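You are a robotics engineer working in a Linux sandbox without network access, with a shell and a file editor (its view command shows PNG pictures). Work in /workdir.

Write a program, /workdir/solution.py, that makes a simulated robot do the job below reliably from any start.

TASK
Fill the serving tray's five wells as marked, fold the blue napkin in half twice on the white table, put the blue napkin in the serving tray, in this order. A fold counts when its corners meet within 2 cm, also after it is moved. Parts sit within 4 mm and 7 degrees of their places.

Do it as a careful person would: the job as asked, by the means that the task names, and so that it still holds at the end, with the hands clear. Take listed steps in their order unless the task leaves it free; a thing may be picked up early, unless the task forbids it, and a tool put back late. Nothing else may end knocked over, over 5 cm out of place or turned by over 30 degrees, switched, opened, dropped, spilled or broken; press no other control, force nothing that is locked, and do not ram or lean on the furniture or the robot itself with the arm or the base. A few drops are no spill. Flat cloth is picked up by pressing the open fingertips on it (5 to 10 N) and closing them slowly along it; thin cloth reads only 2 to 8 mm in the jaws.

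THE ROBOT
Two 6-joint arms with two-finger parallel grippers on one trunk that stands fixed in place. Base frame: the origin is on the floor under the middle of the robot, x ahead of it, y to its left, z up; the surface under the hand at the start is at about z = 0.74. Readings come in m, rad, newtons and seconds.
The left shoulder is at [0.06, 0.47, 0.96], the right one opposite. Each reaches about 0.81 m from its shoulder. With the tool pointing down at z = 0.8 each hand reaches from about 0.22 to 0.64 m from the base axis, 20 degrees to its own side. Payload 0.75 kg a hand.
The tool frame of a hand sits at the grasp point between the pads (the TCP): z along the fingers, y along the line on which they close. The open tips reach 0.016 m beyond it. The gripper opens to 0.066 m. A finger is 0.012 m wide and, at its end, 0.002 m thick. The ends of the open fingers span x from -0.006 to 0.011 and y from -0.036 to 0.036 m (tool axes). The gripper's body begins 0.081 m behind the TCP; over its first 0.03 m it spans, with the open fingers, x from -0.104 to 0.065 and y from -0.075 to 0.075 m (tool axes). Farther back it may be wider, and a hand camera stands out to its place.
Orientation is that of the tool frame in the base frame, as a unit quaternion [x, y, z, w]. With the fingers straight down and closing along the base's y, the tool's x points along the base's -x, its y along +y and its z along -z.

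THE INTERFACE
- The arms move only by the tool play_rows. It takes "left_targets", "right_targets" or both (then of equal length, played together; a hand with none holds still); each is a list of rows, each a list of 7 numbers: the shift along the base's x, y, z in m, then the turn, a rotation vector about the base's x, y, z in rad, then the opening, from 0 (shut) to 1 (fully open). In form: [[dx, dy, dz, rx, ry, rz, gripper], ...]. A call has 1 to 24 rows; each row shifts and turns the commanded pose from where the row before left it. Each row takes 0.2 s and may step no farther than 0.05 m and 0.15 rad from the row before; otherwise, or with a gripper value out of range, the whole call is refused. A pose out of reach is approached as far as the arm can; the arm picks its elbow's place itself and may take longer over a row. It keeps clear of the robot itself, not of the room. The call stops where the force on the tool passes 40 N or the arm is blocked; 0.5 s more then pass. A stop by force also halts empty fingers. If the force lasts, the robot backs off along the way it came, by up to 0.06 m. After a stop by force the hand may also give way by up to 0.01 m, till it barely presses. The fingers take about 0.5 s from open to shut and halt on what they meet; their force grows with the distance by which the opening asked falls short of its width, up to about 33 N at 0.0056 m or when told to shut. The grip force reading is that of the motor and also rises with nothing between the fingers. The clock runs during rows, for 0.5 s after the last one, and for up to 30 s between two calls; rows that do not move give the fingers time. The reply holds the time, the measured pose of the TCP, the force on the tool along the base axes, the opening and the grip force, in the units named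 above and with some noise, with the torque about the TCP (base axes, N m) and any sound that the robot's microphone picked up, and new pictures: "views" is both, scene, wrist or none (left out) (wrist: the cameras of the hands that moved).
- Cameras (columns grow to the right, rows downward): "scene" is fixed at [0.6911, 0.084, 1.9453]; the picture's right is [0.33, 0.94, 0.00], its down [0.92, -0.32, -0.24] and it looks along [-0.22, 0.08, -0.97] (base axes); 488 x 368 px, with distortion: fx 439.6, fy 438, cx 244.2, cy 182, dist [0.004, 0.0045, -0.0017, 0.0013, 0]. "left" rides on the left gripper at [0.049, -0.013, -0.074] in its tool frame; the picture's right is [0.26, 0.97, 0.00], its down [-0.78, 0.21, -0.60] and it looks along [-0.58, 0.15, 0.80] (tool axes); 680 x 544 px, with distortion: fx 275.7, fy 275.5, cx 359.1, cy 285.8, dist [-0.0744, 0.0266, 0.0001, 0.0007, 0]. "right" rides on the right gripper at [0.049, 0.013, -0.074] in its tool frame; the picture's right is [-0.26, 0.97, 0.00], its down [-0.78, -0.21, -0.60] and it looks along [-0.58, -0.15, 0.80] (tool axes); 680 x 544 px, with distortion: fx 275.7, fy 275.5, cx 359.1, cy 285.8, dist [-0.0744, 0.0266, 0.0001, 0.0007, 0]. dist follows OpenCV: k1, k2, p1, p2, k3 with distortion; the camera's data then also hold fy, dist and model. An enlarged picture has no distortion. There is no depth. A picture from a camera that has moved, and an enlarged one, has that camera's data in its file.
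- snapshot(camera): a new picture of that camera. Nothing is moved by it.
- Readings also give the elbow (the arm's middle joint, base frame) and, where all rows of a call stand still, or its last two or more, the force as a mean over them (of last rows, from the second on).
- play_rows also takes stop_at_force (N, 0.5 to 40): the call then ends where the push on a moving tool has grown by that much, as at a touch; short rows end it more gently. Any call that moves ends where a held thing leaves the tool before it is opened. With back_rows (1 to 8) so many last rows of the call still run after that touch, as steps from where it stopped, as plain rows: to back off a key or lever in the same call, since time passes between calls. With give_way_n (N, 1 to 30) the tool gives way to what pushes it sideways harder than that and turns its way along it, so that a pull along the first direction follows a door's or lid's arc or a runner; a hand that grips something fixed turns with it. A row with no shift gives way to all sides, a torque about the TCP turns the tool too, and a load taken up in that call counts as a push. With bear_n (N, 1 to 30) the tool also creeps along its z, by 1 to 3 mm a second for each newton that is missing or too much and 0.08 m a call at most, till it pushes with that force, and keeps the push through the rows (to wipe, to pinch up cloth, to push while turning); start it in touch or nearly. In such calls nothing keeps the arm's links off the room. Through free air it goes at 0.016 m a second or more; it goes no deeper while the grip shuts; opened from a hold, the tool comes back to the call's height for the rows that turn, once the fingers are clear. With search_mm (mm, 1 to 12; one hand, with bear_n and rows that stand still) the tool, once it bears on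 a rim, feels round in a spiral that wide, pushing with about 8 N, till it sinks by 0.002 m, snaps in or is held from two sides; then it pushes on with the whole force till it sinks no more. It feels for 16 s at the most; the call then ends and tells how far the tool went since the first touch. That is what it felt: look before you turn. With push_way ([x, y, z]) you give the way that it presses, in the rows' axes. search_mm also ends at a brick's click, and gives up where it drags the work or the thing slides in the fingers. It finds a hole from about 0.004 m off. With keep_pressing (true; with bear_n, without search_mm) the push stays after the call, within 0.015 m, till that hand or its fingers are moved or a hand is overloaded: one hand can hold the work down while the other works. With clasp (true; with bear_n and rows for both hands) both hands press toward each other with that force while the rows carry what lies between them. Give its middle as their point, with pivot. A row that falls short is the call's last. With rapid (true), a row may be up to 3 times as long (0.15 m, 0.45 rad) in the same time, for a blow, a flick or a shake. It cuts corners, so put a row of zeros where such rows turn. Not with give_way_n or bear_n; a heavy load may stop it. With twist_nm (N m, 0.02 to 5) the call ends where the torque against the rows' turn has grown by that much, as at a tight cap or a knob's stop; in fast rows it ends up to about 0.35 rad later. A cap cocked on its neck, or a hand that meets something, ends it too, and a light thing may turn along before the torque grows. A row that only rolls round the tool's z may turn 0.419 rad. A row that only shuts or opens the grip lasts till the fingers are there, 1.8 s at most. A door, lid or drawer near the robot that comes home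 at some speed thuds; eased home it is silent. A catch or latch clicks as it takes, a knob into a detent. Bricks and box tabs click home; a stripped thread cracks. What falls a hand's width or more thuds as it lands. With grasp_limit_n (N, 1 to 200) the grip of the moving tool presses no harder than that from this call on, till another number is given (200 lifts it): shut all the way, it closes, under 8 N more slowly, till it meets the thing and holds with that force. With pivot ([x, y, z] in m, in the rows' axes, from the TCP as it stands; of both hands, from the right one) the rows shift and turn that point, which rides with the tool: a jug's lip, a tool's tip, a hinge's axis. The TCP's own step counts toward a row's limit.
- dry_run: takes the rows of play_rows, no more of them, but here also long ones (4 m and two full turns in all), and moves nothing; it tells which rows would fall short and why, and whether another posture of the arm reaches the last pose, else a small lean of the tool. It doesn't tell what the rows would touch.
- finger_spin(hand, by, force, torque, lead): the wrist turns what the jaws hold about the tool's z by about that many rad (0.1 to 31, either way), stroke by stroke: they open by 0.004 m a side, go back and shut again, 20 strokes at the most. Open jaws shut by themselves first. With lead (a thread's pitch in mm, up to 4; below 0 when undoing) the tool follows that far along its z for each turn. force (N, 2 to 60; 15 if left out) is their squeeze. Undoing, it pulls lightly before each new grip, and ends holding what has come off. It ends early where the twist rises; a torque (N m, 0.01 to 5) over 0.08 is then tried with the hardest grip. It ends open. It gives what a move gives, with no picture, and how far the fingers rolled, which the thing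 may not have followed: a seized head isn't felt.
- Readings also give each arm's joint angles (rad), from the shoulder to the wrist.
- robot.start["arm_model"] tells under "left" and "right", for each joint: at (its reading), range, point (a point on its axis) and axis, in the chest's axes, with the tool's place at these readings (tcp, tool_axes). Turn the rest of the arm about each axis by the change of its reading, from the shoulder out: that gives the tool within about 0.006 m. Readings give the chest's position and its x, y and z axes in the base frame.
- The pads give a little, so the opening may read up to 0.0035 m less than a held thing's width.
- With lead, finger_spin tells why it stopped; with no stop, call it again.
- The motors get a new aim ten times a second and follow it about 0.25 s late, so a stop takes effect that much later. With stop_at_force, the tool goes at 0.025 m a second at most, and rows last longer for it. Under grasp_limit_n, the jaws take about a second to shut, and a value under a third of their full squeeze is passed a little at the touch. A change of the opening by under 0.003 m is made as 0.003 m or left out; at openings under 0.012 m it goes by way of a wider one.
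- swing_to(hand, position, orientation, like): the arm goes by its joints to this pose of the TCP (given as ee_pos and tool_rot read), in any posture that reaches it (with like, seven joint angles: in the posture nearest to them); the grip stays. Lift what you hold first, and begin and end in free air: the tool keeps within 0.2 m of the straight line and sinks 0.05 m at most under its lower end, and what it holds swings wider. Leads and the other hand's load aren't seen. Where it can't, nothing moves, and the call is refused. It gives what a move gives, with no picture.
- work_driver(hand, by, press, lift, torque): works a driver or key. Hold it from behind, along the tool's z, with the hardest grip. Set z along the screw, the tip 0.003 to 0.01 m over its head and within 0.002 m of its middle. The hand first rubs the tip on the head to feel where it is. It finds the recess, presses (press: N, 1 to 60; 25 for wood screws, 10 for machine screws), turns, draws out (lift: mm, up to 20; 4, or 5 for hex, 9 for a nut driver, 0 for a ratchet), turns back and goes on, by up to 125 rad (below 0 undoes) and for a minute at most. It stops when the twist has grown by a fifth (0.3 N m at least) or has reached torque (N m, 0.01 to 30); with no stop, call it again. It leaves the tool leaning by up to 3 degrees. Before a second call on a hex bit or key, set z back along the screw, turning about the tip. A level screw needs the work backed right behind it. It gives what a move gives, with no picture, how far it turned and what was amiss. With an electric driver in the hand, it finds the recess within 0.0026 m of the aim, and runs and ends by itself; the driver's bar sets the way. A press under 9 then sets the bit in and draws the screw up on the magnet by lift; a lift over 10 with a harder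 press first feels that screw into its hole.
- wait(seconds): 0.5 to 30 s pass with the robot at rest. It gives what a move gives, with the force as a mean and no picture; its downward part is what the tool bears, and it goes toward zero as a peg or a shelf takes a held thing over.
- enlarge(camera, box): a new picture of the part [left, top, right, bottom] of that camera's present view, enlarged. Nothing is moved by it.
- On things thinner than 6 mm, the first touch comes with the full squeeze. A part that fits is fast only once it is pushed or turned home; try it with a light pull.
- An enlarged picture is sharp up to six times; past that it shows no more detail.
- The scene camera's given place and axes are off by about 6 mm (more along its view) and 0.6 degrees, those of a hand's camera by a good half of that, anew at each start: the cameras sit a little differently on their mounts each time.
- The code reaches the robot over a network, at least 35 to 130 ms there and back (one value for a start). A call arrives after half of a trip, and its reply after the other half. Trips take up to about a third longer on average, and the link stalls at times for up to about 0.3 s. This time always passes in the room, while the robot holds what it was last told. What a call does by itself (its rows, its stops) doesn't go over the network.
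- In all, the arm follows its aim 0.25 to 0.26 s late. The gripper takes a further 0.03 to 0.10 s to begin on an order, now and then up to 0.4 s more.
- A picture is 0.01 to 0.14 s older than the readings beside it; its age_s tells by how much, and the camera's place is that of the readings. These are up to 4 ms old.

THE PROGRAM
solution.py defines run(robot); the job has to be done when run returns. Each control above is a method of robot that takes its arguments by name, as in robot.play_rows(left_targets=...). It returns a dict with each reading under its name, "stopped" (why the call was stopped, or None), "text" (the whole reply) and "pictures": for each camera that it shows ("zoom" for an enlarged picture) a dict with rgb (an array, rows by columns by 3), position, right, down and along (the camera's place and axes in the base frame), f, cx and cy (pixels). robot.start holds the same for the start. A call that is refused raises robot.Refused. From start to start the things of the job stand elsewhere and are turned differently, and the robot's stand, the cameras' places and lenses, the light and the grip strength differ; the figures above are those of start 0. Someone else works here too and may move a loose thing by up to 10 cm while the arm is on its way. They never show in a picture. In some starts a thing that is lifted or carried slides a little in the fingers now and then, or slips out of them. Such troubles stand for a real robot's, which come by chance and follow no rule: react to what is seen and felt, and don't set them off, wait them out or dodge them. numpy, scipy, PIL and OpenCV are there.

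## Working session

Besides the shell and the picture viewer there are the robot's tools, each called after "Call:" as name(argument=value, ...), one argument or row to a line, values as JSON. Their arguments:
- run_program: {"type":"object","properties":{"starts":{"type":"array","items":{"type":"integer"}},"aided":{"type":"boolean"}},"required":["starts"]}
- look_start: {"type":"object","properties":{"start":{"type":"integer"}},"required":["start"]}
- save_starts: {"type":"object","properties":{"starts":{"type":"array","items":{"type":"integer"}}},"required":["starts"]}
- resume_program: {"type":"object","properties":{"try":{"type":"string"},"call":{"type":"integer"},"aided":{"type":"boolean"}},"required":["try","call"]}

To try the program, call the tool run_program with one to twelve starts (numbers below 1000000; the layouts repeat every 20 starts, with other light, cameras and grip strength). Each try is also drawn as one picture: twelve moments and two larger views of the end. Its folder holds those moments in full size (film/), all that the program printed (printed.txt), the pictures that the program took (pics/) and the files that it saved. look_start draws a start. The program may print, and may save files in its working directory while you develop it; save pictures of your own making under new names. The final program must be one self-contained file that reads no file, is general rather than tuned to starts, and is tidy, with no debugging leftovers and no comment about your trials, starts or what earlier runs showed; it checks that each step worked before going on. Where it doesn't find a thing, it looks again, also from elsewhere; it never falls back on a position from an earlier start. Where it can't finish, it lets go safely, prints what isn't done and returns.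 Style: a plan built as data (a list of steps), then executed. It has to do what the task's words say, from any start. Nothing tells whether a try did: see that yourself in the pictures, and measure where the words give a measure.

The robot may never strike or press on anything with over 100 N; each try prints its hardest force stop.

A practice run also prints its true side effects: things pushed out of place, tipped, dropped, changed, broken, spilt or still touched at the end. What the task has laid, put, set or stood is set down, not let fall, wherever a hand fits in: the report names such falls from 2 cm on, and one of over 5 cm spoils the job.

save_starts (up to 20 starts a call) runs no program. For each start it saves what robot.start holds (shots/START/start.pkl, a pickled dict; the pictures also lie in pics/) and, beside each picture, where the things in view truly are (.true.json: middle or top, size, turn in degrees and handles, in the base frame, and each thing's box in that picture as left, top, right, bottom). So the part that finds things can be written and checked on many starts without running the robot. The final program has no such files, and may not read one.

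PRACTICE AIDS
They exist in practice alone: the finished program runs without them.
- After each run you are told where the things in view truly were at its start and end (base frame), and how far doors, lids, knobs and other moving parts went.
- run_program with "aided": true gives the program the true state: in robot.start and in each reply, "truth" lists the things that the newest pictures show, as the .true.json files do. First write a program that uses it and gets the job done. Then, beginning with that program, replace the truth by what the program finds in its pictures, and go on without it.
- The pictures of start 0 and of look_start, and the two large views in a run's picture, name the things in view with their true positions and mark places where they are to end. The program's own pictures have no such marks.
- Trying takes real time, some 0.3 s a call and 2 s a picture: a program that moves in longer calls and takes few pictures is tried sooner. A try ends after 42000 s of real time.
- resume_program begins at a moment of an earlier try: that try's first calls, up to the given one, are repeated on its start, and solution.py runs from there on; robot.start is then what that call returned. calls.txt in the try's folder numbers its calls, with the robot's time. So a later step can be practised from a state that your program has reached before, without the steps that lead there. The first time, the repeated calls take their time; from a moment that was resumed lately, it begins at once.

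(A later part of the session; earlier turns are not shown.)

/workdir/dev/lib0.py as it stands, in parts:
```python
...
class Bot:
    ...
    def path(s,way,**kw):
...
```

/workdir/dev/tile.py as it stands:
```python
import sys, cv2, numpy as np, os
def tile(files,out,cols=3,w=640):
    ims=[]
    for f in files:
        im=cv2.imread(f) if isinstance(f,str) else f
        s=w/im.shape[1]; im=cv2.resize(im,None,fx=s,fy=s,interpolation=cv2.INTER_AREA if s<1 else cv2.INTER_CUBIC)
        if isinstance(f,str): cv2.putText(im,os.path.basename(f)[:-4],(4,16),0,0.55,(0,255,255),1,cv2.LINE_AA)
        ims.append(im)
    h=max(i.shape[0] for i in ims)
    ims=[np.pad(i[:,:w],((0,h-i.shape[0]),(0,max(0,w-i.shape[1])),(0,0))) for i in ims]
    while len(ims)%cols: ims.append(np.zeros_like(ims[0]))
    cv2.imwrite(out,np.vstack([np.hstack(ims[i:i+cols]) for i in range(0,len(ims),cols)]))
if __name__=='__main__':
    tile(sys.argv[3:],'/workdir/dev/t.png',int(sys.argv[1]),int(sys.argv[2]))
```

```bash
cd /workdir && cat dev/nip.py dev/e9.py
```

```text
class Nip:
    """one finger stays on the cloth at `exit`, the other comes along the table and pushes the edge up into a ridge"""
    def __init__(s, arm, exit, inward, opening, facing, thick=0.002, sweep=1.0, shut=0.0, lean=0.0):
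        s.exit, s.inward, s.opening, s.thick, s.sweep, s.shut = exit, inward, opening, thick, sweep, shut
        yaw = heading(inward) + np.pi / 2; s.yaw = yaw + np.pi * (np.cos(yaw - facing) < 0)
        t = tip_at(exit - inward * opening / 2, pointing_down(s.yaw, lean)); s.tool = arm.leaning(t, t[:3, 1], 0.016); s.hover = 0.014
    def at(s, share):
        width = s.opening * (1 - share); angle = min(s.thick / max(width, 1e-3), 0.12)
        return nudged(s.tool, np.r_[s.inward * s.sweep * share * s.opening / 2, angle * np.cross(s.inward, UP)], apply(s.tool, TIP))
    @property
    def held(s): return pose(s.tool[:3, 3] + s.inward * s.opening / 2, s.tool)
def nip(body, cloth, grips, force, via=None, rows=10):
    body.move({a: (via or {}).get(a, []) + [a.leaning(raised(g.at(0), 0.08 if cloth else 0.04), g.tool[:3, 1], 0.004)] for a, g in grips.items()}, {a: g.opening for a, g in grips.items()}, rest=1, views="wrist")
    if cloth:
        for a in grips: a.take_bearings(body.hand_view(a), lambda eye: cloth.edges)
    goals = {}
    for a, g in grips.items():
        t = g.at(0); out = level(a.bearing(t[:3, 3]))
        goals[a] = nudged(t, np.r_[UP * g.hover - (0.0015 + 0.0003 * force) * out, np.radians(0.6) * np.cross(UP, out)], apply(t, TIP))
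    body.settle(goals, within=(0.0018, 0.008), tries=3)
    body.grip({a: g.opening for a, g in grips.items()}, rows=9, bear_n=force, push_way=DOWN, views="wrist")
    def log(tag, a, g, share):
        e = gap(g.at(share), a.tool); side = np.cross(g.inward, UP)
        note(tag, a.name, "in/side/z", 1e3 * np.array([e[:3] @ g.inward, e[:3] @ side, e[2]]), "tilt", round(np.degrees(e[3:] @ side), 1), "WIDTH", round(a.width * 1e3, 1)); return [1e3 * e[:3] @ g.inward, 1e3 * e[:3] @ side, 1e3 * e[2], np.degrees(e[3:] @ side), 1e3 * a.width]
    for a, g in grips.items(): g.pressed = log("pressed", a, g, 0)
    ways, widths = {}, {}
    for a, g in grips.items():
        widths[a] = list(np.linspace(g.opening, 0.013, rows + 1)[1:]) + [g.shut] * 4
        ways[a] = [nudged(a.aim, gap(g.at(0), g.at(1 - w / g.opening))) @ pose([0.001 * ((i + 1) % 2) * (i >= rows), 0, 0]) for i, w in enumerate(widths[a])]
    body.play(ways, widths, bear_n=force, push_way=DOWN, views="wrist")
    for a, g in grips.items(): g.closed = log("closed", a, g, 1 - g.shut / g.opening)
def unnip(body, grips, rows=4):
    shares = np.linspace(0, 1, rows + 1)[1:]
    ways = {a: [nudged(a.aim, np.r_[-g.inward * (s * g.opening / 2 + 0.004), 0, 0, 0]) for s in shares] for a, g in grips.items()}
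    body.play(ways, {a: list(np.linspace(0.016, g.opening, rows)) for a, g in grips.items()}, views="wrist")
def spread(tag, along):
    c = seen_corners() * 1e3; w = np.linalg.norm(c[:, None] - c, axis=2).max(); axes = np.array([along, np.cross(UP, along), UP])
    say("SPREAD", tag, round(w), ((c - c.mean(0) * [1, 1, 0] - [0, 0, 740]) @ axes.T).round().astype(int).tolist()); return w
def pairs(tag, along):
    c = seen_corners() * 1e3; axes = np.array([along, np.cross(UP, along)])
    say("PAIRS", tag, "left T-B", axes @ (c[0] - c[3]), "right T-B", axes @ (c[1] - c[2]))
def crease_spots(L, R, tube, edge):
    yaw = heading(tube - edge); options = []
    for lr in np.radians(np.arange(-14, 11, 1)):
        tr = tip_at(tube, pointing_down(yaw, -lr))
        if R.span(tr) > LONGEST_SPAN - 0.014: continue
        for ll in np.radians(np.arange(0, 36, 1)):
            tl = tip_at(edge, pointing_down(yaw + np.pi, -ll))
            if L.span(tl) < LONGEST_SPAN - 0.014 and clearance(tl, tr) > 0.048: options.append((2 * lr ** 2 + ll ** 2, lr, ll, tl, tr)); break
    if not options: raise Trouble("no crease spots")
    _, lr, ll, tl, tr = min(options, key=lambda o: o[0]); note("leans", np.degrees([ll, lr])); return {L: tl, R: tr}
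def fold2(body, v):
    L, R = body.left, body.right
    park(body, (L, R), 0.0); c = look(body, "fold1", TABLE_Z + 0.0035, table_points((0.24, -0.32), (0.6, 0.2))); frame, sides = c.box()
    left, right = (corner_of(c.outline, frame, np.array([-1, s])) for s in (1, -1)); along = unit(left - right); across = np.cross(along, UP)
    pairs("fold1", along); t = seen_corners(); middle = (left + right) / 2
    note("corners seen", 1e3 * left[:2], 1e3 * right[:2], "truth", (1e3 * t[:, :2]).ravel(), "middle off", round(1e3 * (middle - t.mean(0)) @ along, 1))
    middle = middle + along * v["shift"]; band = c.outline[abs((c.outline - middle) @ along) < 0.02]; depth = (band - middle) @ across
    near, far = np.median(depth[depth < 0.09]), np.median(depth[depth > 0.09]); note("depths", 1e3 * near, 1e3 * far)
    edge, tube = (middle + across * d + UP * 0.003 for d in (near + v["edge"], far - v["tube"]))
    spots = crease_spots(L, R, tube, edge)
    via = {L: [pose([0.33, 0.16, 0.93], spots[L])], R: [pose([0.44, -0.28, 0.93], spots[R])]}
    if not pinch(body, c, {a: Grip(t, v["opening"], hover=0.014) for a, t in spots.items()}, v["force"], via=via): raise Trouble("FAILED pinch 2")
    nap("lifted"); pairs("lifted", along)
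    way = np.radians(v["way"]); origin = flat((edge + tube) / 2, heading(along * np.sign(np.sin(way))))
    end = flat(np.array(v["end"]) + (L.shift + R.shift)[:2] / 2, way)
    carry(body, spots, origin, end, 0.185 - v["opening"] / 2, np.radians(15), extra=0.02, release=0.024, taut=v["taut"], rolling=True, ridge=0.03)
    park(body, (L, R), 0.0); c = look(body, "fold2", TABLE_Z + 0.006, table_points((0.26, -0.2), (0.6, 0.2)))
    spread("fold2", -level(way)); return c
def transport(body, c, out, side, v, end, way):
    """out: the gripped edge's outward direction; side: toward the corners along that edge"""
    L = body.left; frame, _ = c.box(); ways = [s * frame[:3, i] for i in (0, 1) for s in (1, -1)]
    out, side = (max(ways, key=lambda w: w @ x) for x in (out, side)); t = seen_corners() * [1, 1, 0] + UP * TABLE_Z
    spot = t.mean(0) - side * v["from"]; band = c.outline[abs((c.outline - spot) @ side) < 0.015]; edge = spot + out * np.percentile((band - spot) @ out, 80)
    slack = np.clip(np.ptp(t @ out) * (0.18 - v["from"]) / 0.18, 0, 0.015); exit = edge - out * (v["inset"] + slack) + UP * 0.004
    g = Nip(L, exit, -out, min(0.065, v["inset"] + slack + 0.008), np.radians(-80), v["thick"], 1.05, 0.0); g.hover = 0.018
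    nip(body, c, {L: g}, v["force"], via={L: [pose([0.36, 0.2, 0.93], g.tool)]}); nap("nipped"); spread("nipped", side)
    body.move({L: pose(g.held[:3, 3] - out * 0.01 + UP * 0.045, g.held)}, step=0.02, rest=1, views="wrist"); spread("raised", side)
    origin = flat(exit, heading(out)); rel = inverse(origin) @ g.held; end = flat(end, way); length = 0.185 - v["inset"] + 0.015 * (v["from"] < 0.08)
    def go(frames, step, **k): body.move({L: [L.leaning(f @ rel, spare=0.012) for f in frames]}, step=step, **k)
    def back(d, h, r=0.0): return end @ pose([-d, 0, h], turn([0, r, 0]))
    run = 1.15 * length + 0.02; top = origin @ pose([-0.07, 0, length + 0.06]); roll = np.radians(v["roll"])
    go([top] + [between(top, back(run, length + 0.06), k / 4) for k in range(1, 5)], 0.03, rest=2, views="both"); nap("hanging"); body.scene_view(table_points((0.3, -0.2), (0.6, 0.2)))
    go([back(run, length + 0.015, roll / 2), back(run / 2 + 0.01, length / 2 + 0.017, roll * 0.75), back(0.02, 0.016, roll), back(0, 0.004, roll)], 0.018, rest=1, views="both"); L.aim = L.reading
    spread("laid", level(way + np.sign(np.cross(out, side)[2]) * np.pi / 2))
    g.inward = -level(way); unnip(body, {L: g})
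    if v["iron"]: body.move({L: pose(L.tool[:3, 3] + level(way) * 0.04 + UP * 0.006, L.tool)}, step=0.015)
    body.move({L: L.leaning(raised(L.tool, 0.07), spare=0.004)}, step=0.025, views="wrist")
    park(body, (L,), 0.0); c = look(body, "moved", TABLE_Z + 0.006, table_points((0.26, -0.2), (0.6, 0.2)))
    side = level(way + np.sign(np.cross(out, side)[2]) * np.pi / 2); spread("moved", side)
    return c, level(way), side
def trial(robot):
    s = start_number(); body = Body(Spy(robot)); k = [0, 1, 2, 3, 4, 5, 7, 8, 9, 10, 11, 15].index(s)
    v1 = dict(twist=(0.0025, 0.0025, 0.0, 0.004)[k % 4], bias=-0.002)
    v2 = dict(shift=0.002, edge=(0.016, 0.024)[k % 2], tube=(0.011, 0.018, 0.026)[k % 3], opening=(0.065, 0.065, 0.058)[k // 2 % 3], force=(5, 8)[k // 6], taut=(0.0, 0.004)[k // 3 % 2], way=265, end=(0.425, -0.088))
    v3 = {"from": (0.09, 0.06)[k // 2 % 2], "inset": (0.044, 0.052)[k // 4 % 2], "thick": 0.0025, "force": (6, 9)[k % 2], "roll": 20, "iron": k % 3 == 0}
    say("VARIANT", v1, v2, v3)
    fold1(body, (0.48, -0.097), yaw1=np.radians(-15), away=True, extra=0.022, **v1)
    c = fold2(body, v2); out, side = level(np.radians(175)), level(np.radians(85))
    c, out, side = transport(body, c, out, side, v3, (0.42, 0.09), np.radians(90))
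    v3.update({"from": 0.15 - v3["from"], "iron": not v3["iron"]})
    transport(body, c, out, side, v3, (0.34, 0.03), np.radians(180))
```

```bash
cd /workdir && ls runs | tr '\n' ' ' && cat dev/e7.py dev/e8.py dev/sum.py dev/pic.py
```

```text
002_start9 003_start9 004_start9 005_start0 005_start5 005_start9 006_start0 006_start5 006_start9 007_start0 007_start1 007_start10 007_start11 007_start2 007_start3 007_start4 007_start5 007_start6 007_start7 007_start8 007_start9 008_start0 008_start1 008_start10 008_start11 008_start2 008_start3 008_start4 008_start5 008_start6 008_start7 008_start8 008_start9 009_start0 010_start19 011_start19 012_start0 012_start1 012_start10 012_start11 012_start2 012_start3 012_start4 012_start5 012_start6 012_start7 012_start8 012_start9 013_start0 013_start1 013_start10 013_start11 013_start13 013_start2 013_start3 013_start4 013_start5 013_start7 013_start8 013_start9 014_start0 014_start1 014_start10 014_start11 014_start2 014_start3 014_start4 014_start5 014_start6 014_start7 014_start8 014_start9 015_start0 015_start1 015_start10 015_start11 015_start18 015_start2 015_start3 015_start4 015_start5 015_start7 015_start8 015_start9 016_start0 017_start1 018_start0 018_start1 018_start10 018_start11 018_start18 018_start2 018_start3 018_start4 018_start5 018_start7 018_start8 018_start9 019_start0 019_start1 019_start10 019_start11 019_start15 019_start2 019_start3 019_start4 019_start5 019_start7 019_start8 019_start9 020_start0 020_start1 020_start10 020_start11 020_start15 020_start2 020_start3 020_start4 020_start5 020_start7 020_start8 020_start9 def edge_grip(arm, inner, inward, opening, layers, facing, sweep=0.0, lean=0.0):
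    """one finger on the cloth at inner, the other on the table, closing along inward"""
    middle = inner - inward * opening / 2
    yaw = heading(inward) + np.pi / 2; yaw += np.pi * (np.cos(yaw - facing) < 0)
    t = tip_at(middle + UP * 0.0005 * layers, pointing_down(yaw, lean)); t = arm.leaning(t, t[:3, 1], 0.015)
    g = Grip(t, opening, inward, sweep, np.minimum(np.array([1.5, 3.0]) * layers, 10), hover=0.012 + 0.002 * layers)
    g.exit, g.yaw, g.spread = inner, yaw, -inward
    return g
def tip_grip(arm, corner, outward, depth, layers, facing):
    """both fingers on the table, either side of the corner"""
    inner = corner - depth * outward; yaw = heading(outward); yaw += np.pi * (np.cos(yaw - facing) < 0)
    t = tip_at(inner, pointing_down(yaw)); t = arm.leaning(t, t[:3, 1], 0.015)
    g = Grip(t, 0.0655, hover=0.012 + 0.002 * layers); g.exit, g.yaw, g.spread = inner, yaw, np.zeros(3)
    return g
def posed(tip, yaw, lean=(0, 0)):
    return tip_at(tip, turn(np.cross(np.r_[lean[0], lean[1], 0], UP)) @ pointing_down(yaw))
def arrange(wishes, guess=None, weights=None, least=0.052):
    """wishes: {arm: (tip, yaw, lean)}"""
    arms = list(wishes); want = np.concatenate([wishes[a][2] for a in arms]); w = np.repeat([(weights or {}).get(a, 1.0) for a in arms], 2)
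    def tools(x): return {a: posed(wishes[a][0], wishes[a][1], x[2 * i:2 * i + 2]) for i, a in enumerate(arms)}
    def misfit(x):
        t = tools(x); out = list(w * (x - want))
        for a in arms:
            p = apply(t[a], HAND_POINTS)
            out += [100 * max(0, a.span(t[a]) - LONGEST_SPAN + 0.014), 100 * np.maximum(np.minimum(0.2 - p[:, 0], 0.855 - p[:, 2]), 0).max(), 100 * max(0, 0.758 - p[:, 2].min())]
        if len(arms) == 2: out.append(100 * max(0, least - clearance(*t.values())))
        return out
    guesses = [np.concatenate([0.5 * level(a.bearing(wishes[a][0]))[:2] for a in arms])] + ([] if guess is None else [guess])
    x = min((least_squares(misfit, x0, max_nfev=25, ftol=1e-3, xtol=1e-3) for x0 in guesses), key=lambda r: r.cost).x
    return tools(x), x
def flip_plan(L, R, grips, frame, shift, v):
    """waypoints of both hands; shift is how far the free end is drawn along"""
    local = {a: apply(inverse(frame), g.exit) for a, g in grips.items()}
    def wishes(y, h, share, off=np.zeros(3), drawn=1):
        """y: 1 at the pinch, -1 at the far end, about the fold line"""
        yaws = {R: grips[R].yaw + np.radians(np.clip(v["psi"], -45, 90)) * share, L: np.radians(v["lyaw"] + v["lpsi"] * share)}
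        return {a: (apply(frame, [p[0], y * p[1] + shift * drawn, h - 0.008 * (a is L)]) + off, yaws[a], np.zeros(2)) for a, p in local.items()}
    return wishes
def open_and_leave(body, arm, width, way, rise=0.0):
    body.play({arm: [arm.aim @ pose([0.001 * (i % 2), 0, 0]) for i in (1, 2, 3)]}, {arm: [min(width, 0.014), (width + 0.014) / 2 if width > 0.014 else width, width]}, views="wrist"); nap("opened")
    t = pose(arm.tool[:3, 3] + way + UP * rise, arm.tool)
    if np.linalg.norm(way) > 0: body.move({arm: arm.leaning(t, spare=0.01)}, step=0.012, views="wrist"); nap("swept")
    body.move({arm: [arm.leaning(raised(t, 0.03), spare=0.01), arm.leaning(raised(t, 0.09), spare=0.01)]}, step=0.02)
BASE = dict(kind=1, inset=0.046, psi=-90, lean=30, toward=45, h=0.016, width=0.025, sweep=0.055, lkind=1, lyaw=-45, lpsi=90, lsweep=0.04, last=3)
VARIANTS = {0: dict(lean=0, h=0.012), 1: dict(lkind=5, lyaw=45, lpsi=0, last=1), 2: dict(lean=0, h=0.028, width=0.06, sweep=0, lpsi=0), 3: dict(inset=0.038, lkind=5, lpsi=45),
            4: dict(psi=-45, lean=35, toward=90, h=0.018, lpsi=45, last=1), 5: dict(psi=90, lean=0, h=0.018, width=0.045, sweep=0.03, lkind=5, lpsi=0, lsweep=0),
            18: dict(kind=3, psi=90, lean=20, h=0.02, width=0.05, sweep=0, lkind=3, lyaw=45, lpsi=-90, lsweep=0), 7: dict(kind=3, psi=-90, h=0.02, width=0.03, lkind=3, lyaw=45, lpsi=0, last=1),
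            8: dict(kind=3, psi=0, lean=25, h=0.02, width=0.05, sweep=0.04, lkind=5, lyaw=45, lpsi=-45), 9: dict(lean=45, toward=60, h=0.028, lkind=5, lpsi=90),
            10: dict(inset=0.038, psi=0, lean=25, h=0.02, lsweep=0, last=1), 11: dict(width=0.011, lkind=3, lyaw=45, lpsi=0)}
def grips2(L, R, outline, frame, v):
    along, across = frame[:3, 1], frame[:3, 0]
    near, far = corner_of(outline, frame, np.array([-1, 1])), corner_of(outline, frame, np.array([1, 1]))
    out = unit(along - across); lout = unit(along + across)
    r = edge_grip(R, near - v["inset"] * out, -out, v["inset"] + 0.008, 2, np.radians(45)) if v["kind"] == 1 else tip_grip(R, near, out, 0.03, 2, np.radians(-45 if v["psi"] >= 0 else 135))
    if v["lkind"] == 1: l = edge_grip(L, far - 0.038 * lout, -lout, 0.048, 2, np.radians(-45))
    if v["lkind"] == 5: l = edge_grip(L, far - 0.027 * across - 0.024 * along, -across, 0.040, 2, np.radians(v['lyaw'] * 2), sweep=0.6)
    if v["lkind"] == 3: l = tip_grip(L, far, lout, 0.030, 3, np.radians(45))
    return {L: l, R: r}
def flip_ways(L, R, grips, frame, v, goal_y=-0.085):
    shift = goal_y - (frame[1, 3] - 0.183); wishes = flip_plan(L, R, grips, frame, shift, v); half = apply(inverse(frame), grips[R].exit)[1]
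    reach = (0.255 - 0.183) / half
    up = [wishes(1, 0.045, 0, drawn=0), wishes((1 + reach) / 2, 0.095, 0, drawn=0.5), wishes(reach, 0.14, 0)]
    over = [wishes(reach / 2, 0.142, 0.15), wishes(0, 0.13, 0.3), wishes(-0.2, 0.112, 0.55), wishes(-0.4, 0.09, 0.8), wishes(-0.6, 0.068, 1)]
    return wishes, up, over
def trial(robot):
    s = start_number(); body = Body(Spy(robot)); L, R = body.left, body.right; v = {**BASE, **VARIANTS[s]}
    say("VARIANT", VARIANTS[s])
    fold1(body, (0.455, -0.1 - 0.02 * (v["kind"] == 3)), away=True, extra=0.025)
    park(body, (L, R), 0.8); c = look(body, "fold1", TABLE_Z + 0.0035, table_points((0.24, -0.32), (0.54, 0.16))); frame = c.box()[0]
    grips = grips2(L, R, c.outline, frame, v); before = seen_corners()
    note("exit", 1e3 * grips[R].exit, "truth", (1e3 * before[[0, 3], :2]).ravel())
    pinch(body, c, {R: grips[R]}, 6, lift=0.02); nap("lifted")
    say("PINCH2 right", v["kind"], round(1e3 * R.width, 1))
    if R.width < 0.0012: return
    g = grips[L]; wish = {L: (apply(g.at(0), TIP), g.yaw, np.zeros(2)), R: (grips[R].exit + UP * 0.02, grips[R].yaw, np.zeros(2))}
    aside = arrange(wish, weights={L: 30}, least=0.056)[0]; note("aside", 1e3 * clearance(g.at(0), aside[R]), 1e3 * clearance(raised(g.at(0), 0.08), aside[R]))
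    wish[L] = (wish[L][0] + UP * 0.08, *wish[L][1:]); other = arrange(wish, weights={L: 30}, least=0.056)[0]
    body.move({R: max((aside[R], other[R]), key=lambda t: min(clearance(raised(g.at(0), h), t) for h in (0, 0.04, 0.08)))})
    for attempt in range(2):
        if pinch(body, c, {L: g}, 6, via={L: [pose([0.46, 0.25, 0.94], g.tool)]} if attempt == 0 else None, lift=0.025): break
    say("PINCH2 left", v["lkind"], round(1e3 * L.width, 1)); nap("lifted")
    wishes, up, over = flip_ways(L, R, grips, frame, v); guess = [None]
    def tools(w):
        t, guess[0] = arrange(w, guess[0], {R: 2.0}); return t
    def go(ws, step, **k):
        ts = [tools(w) for w in ws]; body.move({a: [t[a] for t in ts] for a in grips}, step=step, **k)
    go(up, 0.022, rest=1, views="both"); nap("drawn"); say("CAUGHT2", caught(R, [0, 3]))
    go(over, 0.022, rest=1, views="both"); nap("over")
    for a in grips: keep("over_" + a.name, body.hand_view(a))
    keep("over_scene", body.scene_view(table_points((0.24, -0.16), (0.54, 0.16))))
    free = seen_corners()[[1, 2]].mean(0); mirror = frame[:3, :3] @ np.diag([1, -1, 0]) @ frame[:3, :3].T
    goal = free + mirror @ (grips[R].exit - before[[0, 3]].mean(0)); off = (goal - wishes(-1, 0, 1)[R][0]) * [1, 1, 0]; note("off", 1e3 * off)
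    go([wishes(-0.75, 0.048, 1, off), wishes(-0.88, 0.033, 1, off)], 0.018, rest=1, views="wrist"); nap("low")
    for a in grips: keep("low_" + a.name, body.hand_view(a))
    L.aim = L.reading
    open_and_leave(body, L, 0.03, v["lsweep"] * unit(frame[:3, 0] - 1.5 * frame[:3, 1]))
    body.move({L: pose([0.42, 0.2, 0.94], pointing_down(-0.5))}, views="both"); nap("helper gone")
    tip, yaw = wishes(-1, v["h"], 1, off)[R][0], grips[R].yaw + np.radians(v["psi"]); lean = np.radians(v["lean"]) * level(np.radians(v["toward"]))[:2]
    approach(body, {R: posed(tip + [0.003, 0.010, 0.010], yaw, lean)}, {R: posed(tip, yaw, lean)}); nap("laid"); R.aim = R.reading; keep("laid_right", body.hand_view(R))
    open_and_leave(body, R, v["width"], -v["sweep"] * level(np.radians(v["toward"])))
    last = v["last"]
    for attempt in range(3):
        park(body, (L, R) if attempt == 0 else (L,), 0.0); c = look(body, "fold2", TABLE_Z + 0.005, table_points((0.24, -0.16), (0.54, 0.16)))
        if worst("fold2") > 40: return
        frame = c.box()[0]; corner = corner_of(c.outline, frame, np.array([-1, -1])); out = -unit(frame[:3, 0] + frame[:3, 1])
        note("corner", 1e3 * corner, "truth", (1e3 * seen_corners()[:, :2]).ravel())
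        g = tip_grip(L, corner, out, 0.029, 4, np.radians(45)) if last == 3 else edge_grip(L, corner - 0.057 * out, -out, 0.065, 4, np.radians(-45), sweep=0.5)
        pinch(body, c, {L: g}, 9, lift=0.06); nap("lifted")
        good = caught(L, [0, 1, 2, 3]); say("PINCH4", last, good)
        if good: break
        body.move({L: posed(g.exit + UP * 0.01, g.yaw)}, step=0.02); open_and_leave(body, L, 0.045, g.spread * 0.025); last = 4 - last
    else: return
    def back(d, h, lean=0.0): return L.leaning(posed(g.exit - out * d + UP * h, g.yaw, -lean * out[:2]), spare=0.012)
    body.move({L: [back(0.07, 0.14), back(0.17, 0.24), back(0.23, 0.26)]}, step=0.03, rest=2, views="both"); nap("hanging")
    body.move({L: [back(0.225, 0.225), back(0.11, 0.12), back(0.02, 0.025), back(0, 0.006)]}, step=0.02, rest=1, views="both"); nap("laid"); L.aim = L.reading
    open_and_leave(body, L, 0.045, g.spread * 0.03)
    park(body, (L,)); look(body, "moved", TABLE_Z + 0.006, table_points((0.24, -0.16), (0.54, 0.16))); worst("moved")
class Nip:
    """one finger stays on the cloth at `exit`, the other comes along the table and pushes the edge up into a ridge"""
    def __init__(s, arm, exit, inward, opening, facing, thick=0.002, sweep=1.0, shut=0.0, lean=0.0):
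        s.exit, s.inward, s.opening, s.thick, s.sweep, s.shut = exit, inward, opening, thick, sweep, shut
        yaw = heading(inward) + np.pi / 2; s.yaw = yaw + np.pi * (np.cos(yaw - facing) < 0)
        t = tip_at(exit - inward * opening / 2, pointing_down(s.yaw, lean)); s.tool = arm.leaning(t, t[:3, 1], 0.016); s.hover = 0.014
    def at(s, share):
        width = s.opening * (1 - share); angle = min(s.thick / max(width, 1e-3), 0.12)
        return nudged(s.tool, np.r_[s.inward * s.sweep * share * s.opening / 2, angle * np.cross(s.inward, UP)], apply(s.tool, TIP))
    @property
    def held(s): return pose(s.tool[:3, 3] + s.inward * s.opening / 2, s.tool)
def nip(body, cloth, grips, force, via=None, rows=10):
    body.move({a: (via or {}).get(a, []) + [a.leaning(raised(g.at(0), 0.08 if cloth else 0.04), g.tool[:3, 1], 0.004)] for a, g in grips.items()}, {a: g.opening for a, g in grips.items()}, rest=1, views="wrist")
    if cloth:
        for a in grips: a.take_bearings(body.hand_view(a), lambda eye: cloth.edges)
    goals = {}
    for a, g in grips.items():
        t = g.at(0); out = level(a.bearing(t[:3, 3]))
        goals[a] = nudged(t, np.r_[UP * g.hover - (0.0015 + 0.0003 * force) * out, np.radians(0.6) * np.cross(UP, out)], apply(t, TIP))
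    body.settle(goals, within=(0.0018, 0.008), tries=3)
    body.grip({a: g.opening for a, g in grips.items()}, rows=9, bear_n=force, push_way=DOWN, views="wrist")
    def log(tag, a, g, share):
        e = gap(g.at(share), a.tool); side = np.cross(g.inward, UP)
        note(tag, a.name, "in/side/z", 1e3 * np.array([e[:3] @ g.inward, e[:3] @ side, e[2]]), "tilt", round(np.degrees(e[3:] @ side), 1), "WIDTH", round(a.width * 1e3, 1)); return [1e3 * e[:3] @ g.inward, 1e3 * e[:3] @ side, 1e3 * e[2], np.degrees(e[3:] @ side), 1e3 * a.width]
    for a, g in grips.items(): g.pressed = log("pressed", a, g, 0)
    ways, widths = {}, {}
    for a, g in grips.items():
        widths[a] = list(np.linspace(g.opening, 0.013, rows + 1)[1:]) + [g.shut] * 4
        ways[a] = [nudged(a.aim, gap(g.at(0), g.at(1 - w / g.opening))) @ pose([0.001 * ((i + 1) % 2) * (i >= rows), 0, 0]) for i, w in enumerate(widths[a])]
    body.play(ways, widths, bear_n=force, push_way=DOWN, views="wrist")
    for a, g in grips.items(): g.closed = log("closed", a, g, 1 - g.shut / g.opening)
def unnip(body, grips, rows=4):
    shares = np.linspace(0, 1, rows + 1)[1:]
    ways = {a: [nudged(a.aim, np.r_[-g.inward * (s * g.opening / 2 + 0.004), 0, 0, 0]) for s in shares] for a, g in grips.items()}
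    body.play(ways, {a: list(np.linspace(0.016, g.opening, rows)) for a, g in grips.items()}, views="wrist")
def trial(robot):
    import json
    s = start_number(); body = Body(Spy(robot)); L, R = body.left, body.right; rng = np.random.default_rng(s)
    fold1(body, (0.345, -0.07), yaw1=np.radians(0))
    park(body, (L, R), 0.0); c = look(body, "fold1", TABLE_Z + 0.0035, table_points((0.24, -0.32), (0.6, 0.2)))
    kinds = {L: s % 3, R: (s + s // 3) % 3}; pairs = {L: [0, 3], R: [1, 2]}
    for cycle in range(6):
        before = seen_corners(); force = (5, 9)[(cycle + s) % 2]; grips, recs = {}, {}
        if cycle == 0: left = unit((before[[0, 3]].mean(0) - before[[1, 2]].mean(0)) * [1, 1, 0]); across = np.cross(left, UP)
        for a in (L, R):
            along = left if a is L else -left; axes = np.array([along, across, UP]); local = (before[pairs[a]] - [0, 0, TABLE_Z]) @ axes.T
            inner, outer = local.min(0) * [1, 1, 0] @ axes + UP * TABLE_Z, local.max(0) * [1, 1, 0] @ axes + UP * TABLE_Z
            v = dict(kind=kinds[a], force=force, shut=rng.choice([0, 0.0035]), thick=rng.choice([0.0012, 0.0026]), height=rng.choice([0.006, 0.018]), inset=rng.choice([0.030, 0.042]), sweep=rng.choice([0.7, 1.05, 1.05]))
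            out = (along, across, unit(along + across))[v["kind"]]
            exit = (inner - v["inset"] * along - 0.02 * across, inner - v["inset"] * across - 0.02 * along, inner - (v["inset"] + 0.008) * out)[v["kind"]]
            opening = min(0.065, max((before[pairs[a]] - exit) @ out) + 0.007)
            grips[a] = Nip(a, exit + UP * 0.003, -out, opening, a.bearing(exit), v["thick"], v["sweep"], v["shut"])
            recs[a] = dict(v, arm=a.name, start=s, cycle=cycle, opening=opening, axes=axes, exit=exit, before=before[pairs[a]])
        nip(body, c if cycle == 0 else None, grips, force)
        for a in grips: recs[a].update(closed_c=seen_corners()[pairs[a]], pressed=grips[a].pressed, closed=grips[a].closed, pic=CALLS[0])
        body.move({a: pose(g.held[:3, 3] + g.inward * 0.008 + UP * 0.045, g.held) for a, g in grips.items()}, step=0.02, rest=1, views="wrist")
        for a in grips: recs[a].update(lifted=seen_corners()[pairs[a]], tip=apply(a.tool, TIP), width=a.width)
        body.move({a: pose(g.held[:3, 3] - g.inward * 0.004 + UP * (recs[a]["height"] - 0.006), g.held) for a, g in grips.items()}, step=0.02, rest=1, views="wrist")
        for a in grips: recs[a].update(low=seen_corners()[pairs[a]], low_tip=apply(a.tool, TIP))
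        unnip(body, grips)
        for a in grips: recs[a].update(opened=seen_corners()[pairs[a]])
        body.move({a: a.leaning(raised(a.tool, 0.07), spare=0.004) for a in grips}, step=0.025, views="wrist"); nap("released")
        for a in grips:
            recs[a].update(after=seen_corners()[pairs[a]], last_pic=CALLS[0]); say("REC", json.dumps({k: np.asarray(v).tolist() for k, v in recs[a].items()}))
    park(body, (L, R), 0.0); look(body, "end", TABLE_Z + 0.0035, table_points((0.24, -0.32), (0.6, 0.2)))
import sys,re,glob
run=sys.argv[1]; pat=sys.argv[2] if len(sys.argv)>2 else '.'; 
for d in sorted(glob.glob(f'/workdir/runs/{run}_start*'),key=lambda x:int(x.split('start')[-1])):
    s=d.split('start')[-1]
    if len(sys.argv)>3 and s not in sys.argv[3].split(','): continue
    print('==',s)
    for l in open(d+'/log.txt'):
        if re.search(pat,l):
            m=re.match(r'\s*NAPKIN (.*?) (\[\[.*\]\]) (\S+) (\S+) d03.*d13 (.*)',l)
            if m:
                c=eval(m.group(2)); print('  ',m.group(1).ljust(8),' '.join('%d,%d,%d'%(p[0],p[1],p[2]-740) for p in c),'| d',*m.group(5).split()[:2])
            else: print('  ',l.strip()[:230])
"""usage: pic.py COLS WIDTH run:starts:kind:indices ...   e.g. 007:3,4:zoom:-1"""
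import sys, glob, os, cv2; sys.path.insert(0,'/workdir/dev')
from tile import tile
if os.path.exists('/workdir/dev/t.png'): os.remove('/workdir/dev/t.png')
ims=[]
for a in sys.argv[3:]:
    run,starts,kinds,idx=a.split(':')
    for s in starts.split(','):
      for kind in kinds.split(','):
        d=glob.glob(f'/workdir/runs/{run}_start{s}*')
        d=[x for x in d if x.endswith(f'start{s}')] or d
        fs=sorted(glob.glob(d[0]+f'/pics/*_{kind}.png'))
        for i in (range(len(fs)) if idx=='all' else map(int,idx.split(','))):
            if not -len(fs)<=i<len(fs): continue
            im=cv2.imread(fs[i]); im=cv2.LUT(im,((__import__('numpy').arange(256)/255)**0.8*255).astype('uint8')); cv2.putText(im,f's{s} {os.path.basename(fs[i])[:-4]}',(4,24),0,0.8*im.shape[1]/680,(0,255,255),2,cv2.LINE_AA); ims.append(im)
tile(ims,'/workdir/dev/t.png',int(sys.argv[1]),int(sys.argv[2]))
```

```bash
cd /workdir && python3 dev/sum.py 018 'VARIANT|PINCH|CAUGHT|WORST|TROUBLE|corners from' | head -120; ls runs/018_start0/pics | tr '\n' ' '
```

```text
== 0
   VARIANT {'lean': 0, 'h': 0.012}
   PINCH2 right 1 1.1
== 1
   VARIANT {'lkind': 5, 'lyaw': 45, 'lpsi': 0, 'last': 1}
   PINCH2 right 1 1.6
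   PINCH2 left 5 4.8
   corners from the tip [[5, 5, -2], [97, 33, -132]] width 1.6
   CAUGHT2 False
   WORST fold2 203 [[-14, -27], [-42, -25], [-32, -56], [88, 108]]
== 2
   VARIANT {'lean': 0, 'h': 0.028, 'width': 0.06, 'sweep': 0, 'lpsi': 0}
   PINCH2 right 1 1.4
   PINCH2 left 1 2.4
   corners from the tip [[2, 1, 3], [63, 49, -119]] width 1.4
   CAUGHT2 False
   WORST fold2 238 [[-35, -36], [-48, -34], [-45, -48], [127, 117]]
== 3
   VARIANT {'inset': 0.038, 'lkind': 5, 'lpsi': 45}
   PINCH2 right 1 1.8
   PINCH2 left 5 0.0
   corners from the tip [[3, 1, -3], [0, -2, -6]] width 1.8
   CAUGHT2 True
   WORST fold2 57 [[-4, 8], [-6, -14], [4, -25], [6, 31]]
== 4
   VARIANT {'psi': -45, 'lean': 35, 'toward': 90, 'h': 0.018, 'lpsi': 45, 'last': 1}
   PINCH2 right 1 0.8
== 5
   VARIANT {'psi': 90, 'lean': 0, 'h': 0.018, 'width': 0.045, 'sweep': 0.03, 'lkind': 5, 'lpsi': 0, 'lsweep': 0}
   PINCH2 right 1 1.9
   PINCH2 left 5 0.0
   corners from the tip [[4, 4, 0], [-2, 1, -6]] width 1.9
   CAUGHT2 True
   WORST fold2 61 [[3, 25], [-15, -17], [-3, -33], [15, 25]]
== 7
   VARIANT {'kind': 3, 'psi': -90, 'h': 0.02, 'width': 0.03, 'lkind': 3, 'lyaw': 45, 'lpsi': 0, 'last': 1}
   PINCH2 right 3 2.8
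   PINCH2 left 3 1.6
   corners from the tip [[-16, 20, -4], [-3, 9, -2]] width 2.8
   CAUGHT2 True
   WORST fold2 54 [[-22, -2], [14, 12], [22, -2], [-13, -8]]
== 8
   VARIANT {'kind': 3, 'psi': 0, 'lean': 25, 'h': 0.02, 'width': 0.05, 'sweep': 0.04, 'lkind': 5, 'lyaw': 45, 'lpsi': -45}
   PINCH2 right 3 3.0
   PINCH2 left 5 1.6
   corners from the tip [[-25, 2, 12], [-2, 3, -5]] width 3.0
   CAUGHT2 True
   WORST fold2 40 [[-16, 10], [2, -4], [11, -18], [4, 10]]
   corners from the tip [[-26, 17, -61], [-5, 0, -64], [4, -14, -64], [-9, 13, -63]] width 0.0
   PINCH4 3 False
   TROUBLE a pose is out of the arm's reach
== 9
   VARIANT {'lean': 45, 'toward': 60, 'h': 0.028, 'lkind': 5, 'lpsi': 90}
   PINCH2 right 1 1.5
   PINCH2 left 5 1.9
   corners from the tip [[4, 3, -2], [55, 26, -128]] width 1.5
   CAUGHT2 False
   TROUBLE a pose is out of the arm's reach
== 10
   VARIANT {'inset': 0.038, 'psi': 0, 'lean': 25, 'h': 0.02, 'lsweep': 0, 'last': 1}
   PINCH2 right 1 2.0
   PINCH2 left 1 1.4
   corners from the tip [[2, 2, 0], [0, 2, -7]] width 2.0
   CAUGHT2 True
   WORST fold2 54 [[-2, -4], [-9, -6], [2, -22], [8, 32]]
== 11
   VARIANT {'width': 0.011, 'lkind': 3, 'lyaw': 45, 'lpsi': 0}
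   PINCH2 right 1 1.8
   PINCH2 left 3 2.2
   corners from the tip [[125, 5, -111], [124, 6, -115]] width 0.7
   CAUGHT2 False
   WORST fold2 188 [[40, 63], [-58, -61], [-52, -73], [69, 70]]
== 18
   VARIANT {'kind': 3, 'psi': 90, 'lean': 20, 'h': 0.02, 'width': 0.05, 'sweep': 0, 'lkind': 3, 'lyaw': 45, 'lpsi': -90, 'lsweep': 0}
   PINCH2 right 3 2.9
   PINCH2 left 3 2.5
   corners from the tip [[-31, 4, 2], [-6, 2, -5]] width 2.9
   CAUGHT2 True
   WORST fold2 52 [[-17, 22], [-4, -10], [7, -24], [15, 14]]
000_left.json 000_left.png 000_right.json 000_right.png 000_scene.json 000_scene.png 002_zoom.json 002_zoom.png 003_left.json 003_left.png 003_right.json 003_right.png 009_left.json 009_left.png 009_right.json 009_right.png 010_left.json 010_left.png 010_right.json 010_right.png 012_left.json 012_left.png 012_right.json 012_right.png 013_left.json 013_left.png 013_right.json 013_right.png 013_scene.json 013_scene.png 015_left.json 015_left.png 015_right.json 015_right.png 015_scene.json 015_scene.png 017_left.json 017_left.png 017_right.json 017_right.png 020_zoom.json 020_zoom.png 021_right.json 021_right.png 026_right.json 026_right.png 028_right.json 028_right.png 029_right.json 029_right.png 
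```

```bash
cd /workdir && ls runs/020_start11/pics | grep png | tr '\n' ' '; python3 dev/sum.py 020 'SPREAD|PAIRS|pressed|closed|VARIANT' 11,4; grep -c . runs/020_start11/calls.txt; sed -n 28,60p runs/020_start11/calls.txt | cut -c1-150
```

```text
000_left.png 000_right.png 000_scene.png 002_zoom.png 003_left.png 003_right.png 009_left.png 009_right.png 010_left.png 010_right.png 012_left.png 012_right.png 013_left.png 013_right.png 013_scene.png 015_left.png 015_right.png 015_scene.png 017_left.png 017_right.png 020_zoom.png 023_left.png 023_right.png 028_left.png 028_right.png 029_left.png 029_right.png 031_left.png 031_right.png 032_left.png 032_right.png 032_scene.png 034_left.png 034_right.png 034_scene.png 037_left.png 037_right.png 041_zoom.png 042_left.png 047_left.png 049_left.png 050_left.png 051_left.png 051_scene.png 052_zoom.png 053_left.png 053_scene.png 054_left.png 055_left.png 059_zoom.png 060_left.png 064_left.png 065_left.png 066_left.png 067_left.png 067_scene.png 068_zoom.png 069_left.png 069_scene.png 070_left.png 073_left.png 075_zoom.png == 4
   VARIANT {'twist': 0.0025, 'bias': -0.002} {'shift': 0.002, 'edge': 0.016, 'tube': 0.018, 'opening': 0.058, 'force': 5, 'taut': 0.004, 'way': 265, 'end': (0.425, -0.088)} {'from': 0.09, 'inset': 0.052, 'thick': 0.0025, 'force': 6, 
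   pressed left [-0.3 -0.6  1. ] [ 0.2  0.1 -0.2]
   pressed right [ 0.6 -2.   1.4] [-0.7  0.3 -0.2]
   closed left [ 1.  -1.   0.9] [ 0.2 -0.2 -0. ] WIDTH 2.2
   closed right [0.9 0.2 1.1] [-0.5 -0.2 -0.3] WIDTH 1.7
   closed   290,152,1 345,-207,1 648,-176,1 611,186,1 | d 323 305
   PAIRS fold1 left T-B [12.4  4.8] right T-B [11.8  2.6]
   pressed left [ 0.3 -0.8  2.2] [ 0.3  0.2 -0.1]
   pressed right [-0.  -0.5  0.5] [-0.3 -0.3 -0.4]
   closed left [ 2.2 -3.5  2.1] [-0.6 -0.4 -0.1] WIDTH 3.9
   closed right [0.3 1.9 0.5] [-0.1 -0.9 -0.2] WIDTH 3.4
   closed   373,98,1 310,-209,1 315,-225,1 370,80,1 | d 18 17
   PAIRS lifted left T-B [17.  -2.4] right T-B [14.9  7.4]
   SPREAD fold2 31 [[17, -1, 1], [-12, 9, 1], [-9, -2, 1], [3, -6, 2]]
   pressed left in/side/z [-1.3 -1.7  0.4] tilt 0.1 WIDTH 63.3
   closed left in/side/z [-7.3  8.9  1. ] tilt 0.5 WIDTH 4.5
   SPREAD nipped 49 [[22, -1, 11], [-26, 2, 1], [0, 3, 1], [3, -4, 16]]
   SPREAD raised 29 [[14, -1, 16], [-12, 6, 26], [-6, 0, 9], [4, -5, 26]]
   SPREAD laid 34 [[14, 9, 1], [-7, -5, 2], [-18, -2, 1], [12, -2, 4]]
   SPREAD moved 46 [[22, 7, 1], [-9, -3, 2], [-24, 0, 1], [11, -3, 5]]
   pressed left in/side/z [-0.6  0.9 -0.9] tilt -0.4 WIDTH 65.8
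   closed left in/side/z [-1.3 -4.3 -0.2] tilt 0.2 WIDTH 3.1
   SPREAD nipped 56 [[26, -7, 24], [-25, 4, 5], [-11, 10, 10], [10, -6, 27]]
   SPREAD raised 62 [[30, -10, 61], [-28, 7, 50], [-17, 10, 56], [15, -7, 64]]
   SPREAD laid 43 [[20, 0, 9], [-22, 2, 1], [-9, 4, 1], [12, -5, 14]]
   SPREAD moved 44 [[22, 5, 1], [-23, 2, 1], [-11, -2, 1], [12, -4, 2]]
== 11
   VARIANT {'twist': 0.0, 'bias': -0.002} {'shift': 0.002, 'edge': 0.016, 'tube': 0.018, 'opening': 0.058, 'force': 8, 'taut': 0.004, 'way': 265, 'end': (0.425, -0.088)} {'from': 0.06, 'inset': 0.044, 'thick': 0.0025, 'force': 6, 'ro
   pressed left [-0.4 -0.1 -1.1] [ 0.4  0.3 -0.1]
   pressed right [-1.7 -0.1 -1.8] [0.  0.5 0.2]
   closed left [ 0.9 -1.8 -1. ] [ 0.1 -0.1 -0.1] WIDTH 1.8
   closed right [-0.1  0.8 -1.8] [ 0.2 -0.   0.4] WIDTH 2.0
   closed   279,160,1 328,-200,1 647,-163,1 596,197,1 | d 319 321
   PAIRS fold1 left T-B [10.2  4. ] right T-B [9.9 4.9]
   pressed left [ 0.3 -1.8 -0.9] [-0.6 -0.3 -0.1]
   pressed right [-1.7  0.6 -2.9] [-0.1 -0.2  0.4]
   closed left [ 1.9 -3.9 -0.9] [-1.1 -0.6 -0.1] WIDTH 11.0
   closed right [-0.5  2.7 -2.9] [ 0.2 -0.7  0.5] WIDTH 4.6
   closed   375,115,1 299,-197,1 302,-208,1 368,98,1 | d 18 11
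   PAIRS lifted left T-B [16.7 -4.4] right T-B [11.5  6.4]
   SPREAD fold2 34 [[12, 2, 1], [-22, 3, 1], [10, -3, 1], [1, -2, 2]]
   pressed left in/side/z [-1.1  0.5 -3.1] tilt 0.0 WIDTH 55.4
   closed left in/side/z [-7.   6.9 -2.8] tilt 0.2 WIDTH 7.7
   SPREAD nipped 56 [[20, -25, 22], [-24, 6, 8], [4, 18, 19], [1, 1, 31]]
   SPREAD raised 58 [[17, -27, 61], [-25, 10, 46], [5, 20, 53], [3, -2, 70]]
   SPREAD laid 56 [[17, -26, 31], [-23, 0, 1], [4, 17, 6], [2, 9, 20]]
   SPREAD moved 41 [[13, 2, 1], [-27, 0, 1], [10, 1, 1], [4, -4, 2]]
   pressed left in/side/z [-0.5 -0.5 -3.3] tilt -0.2 WIDTH 55.4
   closed left in/side/z [-0.6 -3.4 -2.7] tilt 0.2 WIDTH 3.1
   SPREAD nipped 39 [[13, 0, 14], [-23, 1, 1], [12, 3, 1], [-2, -4, 6]]
   SPREAD raised 72 [[26, -24, 60], [-31, 9, 33], [4, 18, 36], [1, -4, 58]]
   SPREAD laid 67 [[10, 15, 1], [-35, -29, 0], [21, 7, 1], [3, 8, 3]]
   SPREAD moved 72 [[20, 10, 1], [-45, -19, 0], [19, 2, 1], [5, 7, 1]]
62
28 85.1 s play_rows
29 87.7 s play_rows
30 93.3 s play_rows
31 94.3 s play_rows
32 94.4 s enlarge
33 99.2 s play_rows
34 101.0 s play_rows
35 102.6 s play_rows
36 104.2 s play_rows
37 106.6 s play_rows
38 110.0 s play_rows
39 112.0 s play_rows
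40 116.6 s play_rows
41 116.7 s enlarge
42 121.4 s play_rows
43 122.8 s play_rows
44 124.2 s play_rows
45 129.7 s play_rows
46 130.7 s play_rows
47 130.7 s enlarge
48 134.4 s play_rows
49 136.2 s play_rows
50 137.8 s play_rows
51 140.2 s play_rows
52 143.7 s play_rows
53 145.1 s play_rows
54 149.7 s play_rows
55 149.8 s enlarge
56 154.2 s play_rows
57 155.7 s play_rows
58 156.7 s play_rows
59 157.5 s play_rows
60 158.7 s play_rows
```

```bash
cd /workdir && python3 - <<'E'
import cv2,numpy as np,sys
sys.path.insert(0,'dev')
from tile import tile
ims=[]
for s,ks in ((11,(47,49,50)),(4,None)):
    import glob
    fs=sorted(glob.glob(f'runs/020_start{s}/pics/*_left.png'))
    if ks: fs=[f'runs/020_start{s}/pics/{k:03d}_left.png' for k in ks]
    else:
        print([f[-12:-9] for f in fs]); fs=fs[-13:-10]
    for f in fs:
        im=cv2.imread(f)[200:480,190:540]; im=cv2.resize(im,None,fx=2,fy=2,interpolation=cv2.INTER_CUBIC); cv2.putText(im,f[5:16]+f[-12:-9],(4,24),0,0.8,(0,255,255),2); ims.append(im)
tile(ims,'dev/t.png',3,600)
E
```

```text
['000', '003', '009', '010', '012', '013', '015', '017', '023', '028', '029', '031', '032', '034', '037', '042', '047', '049', '050', '051', '053', '054', '055', '060', '065', '066', '068', '069', '071', '072', '075']
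```

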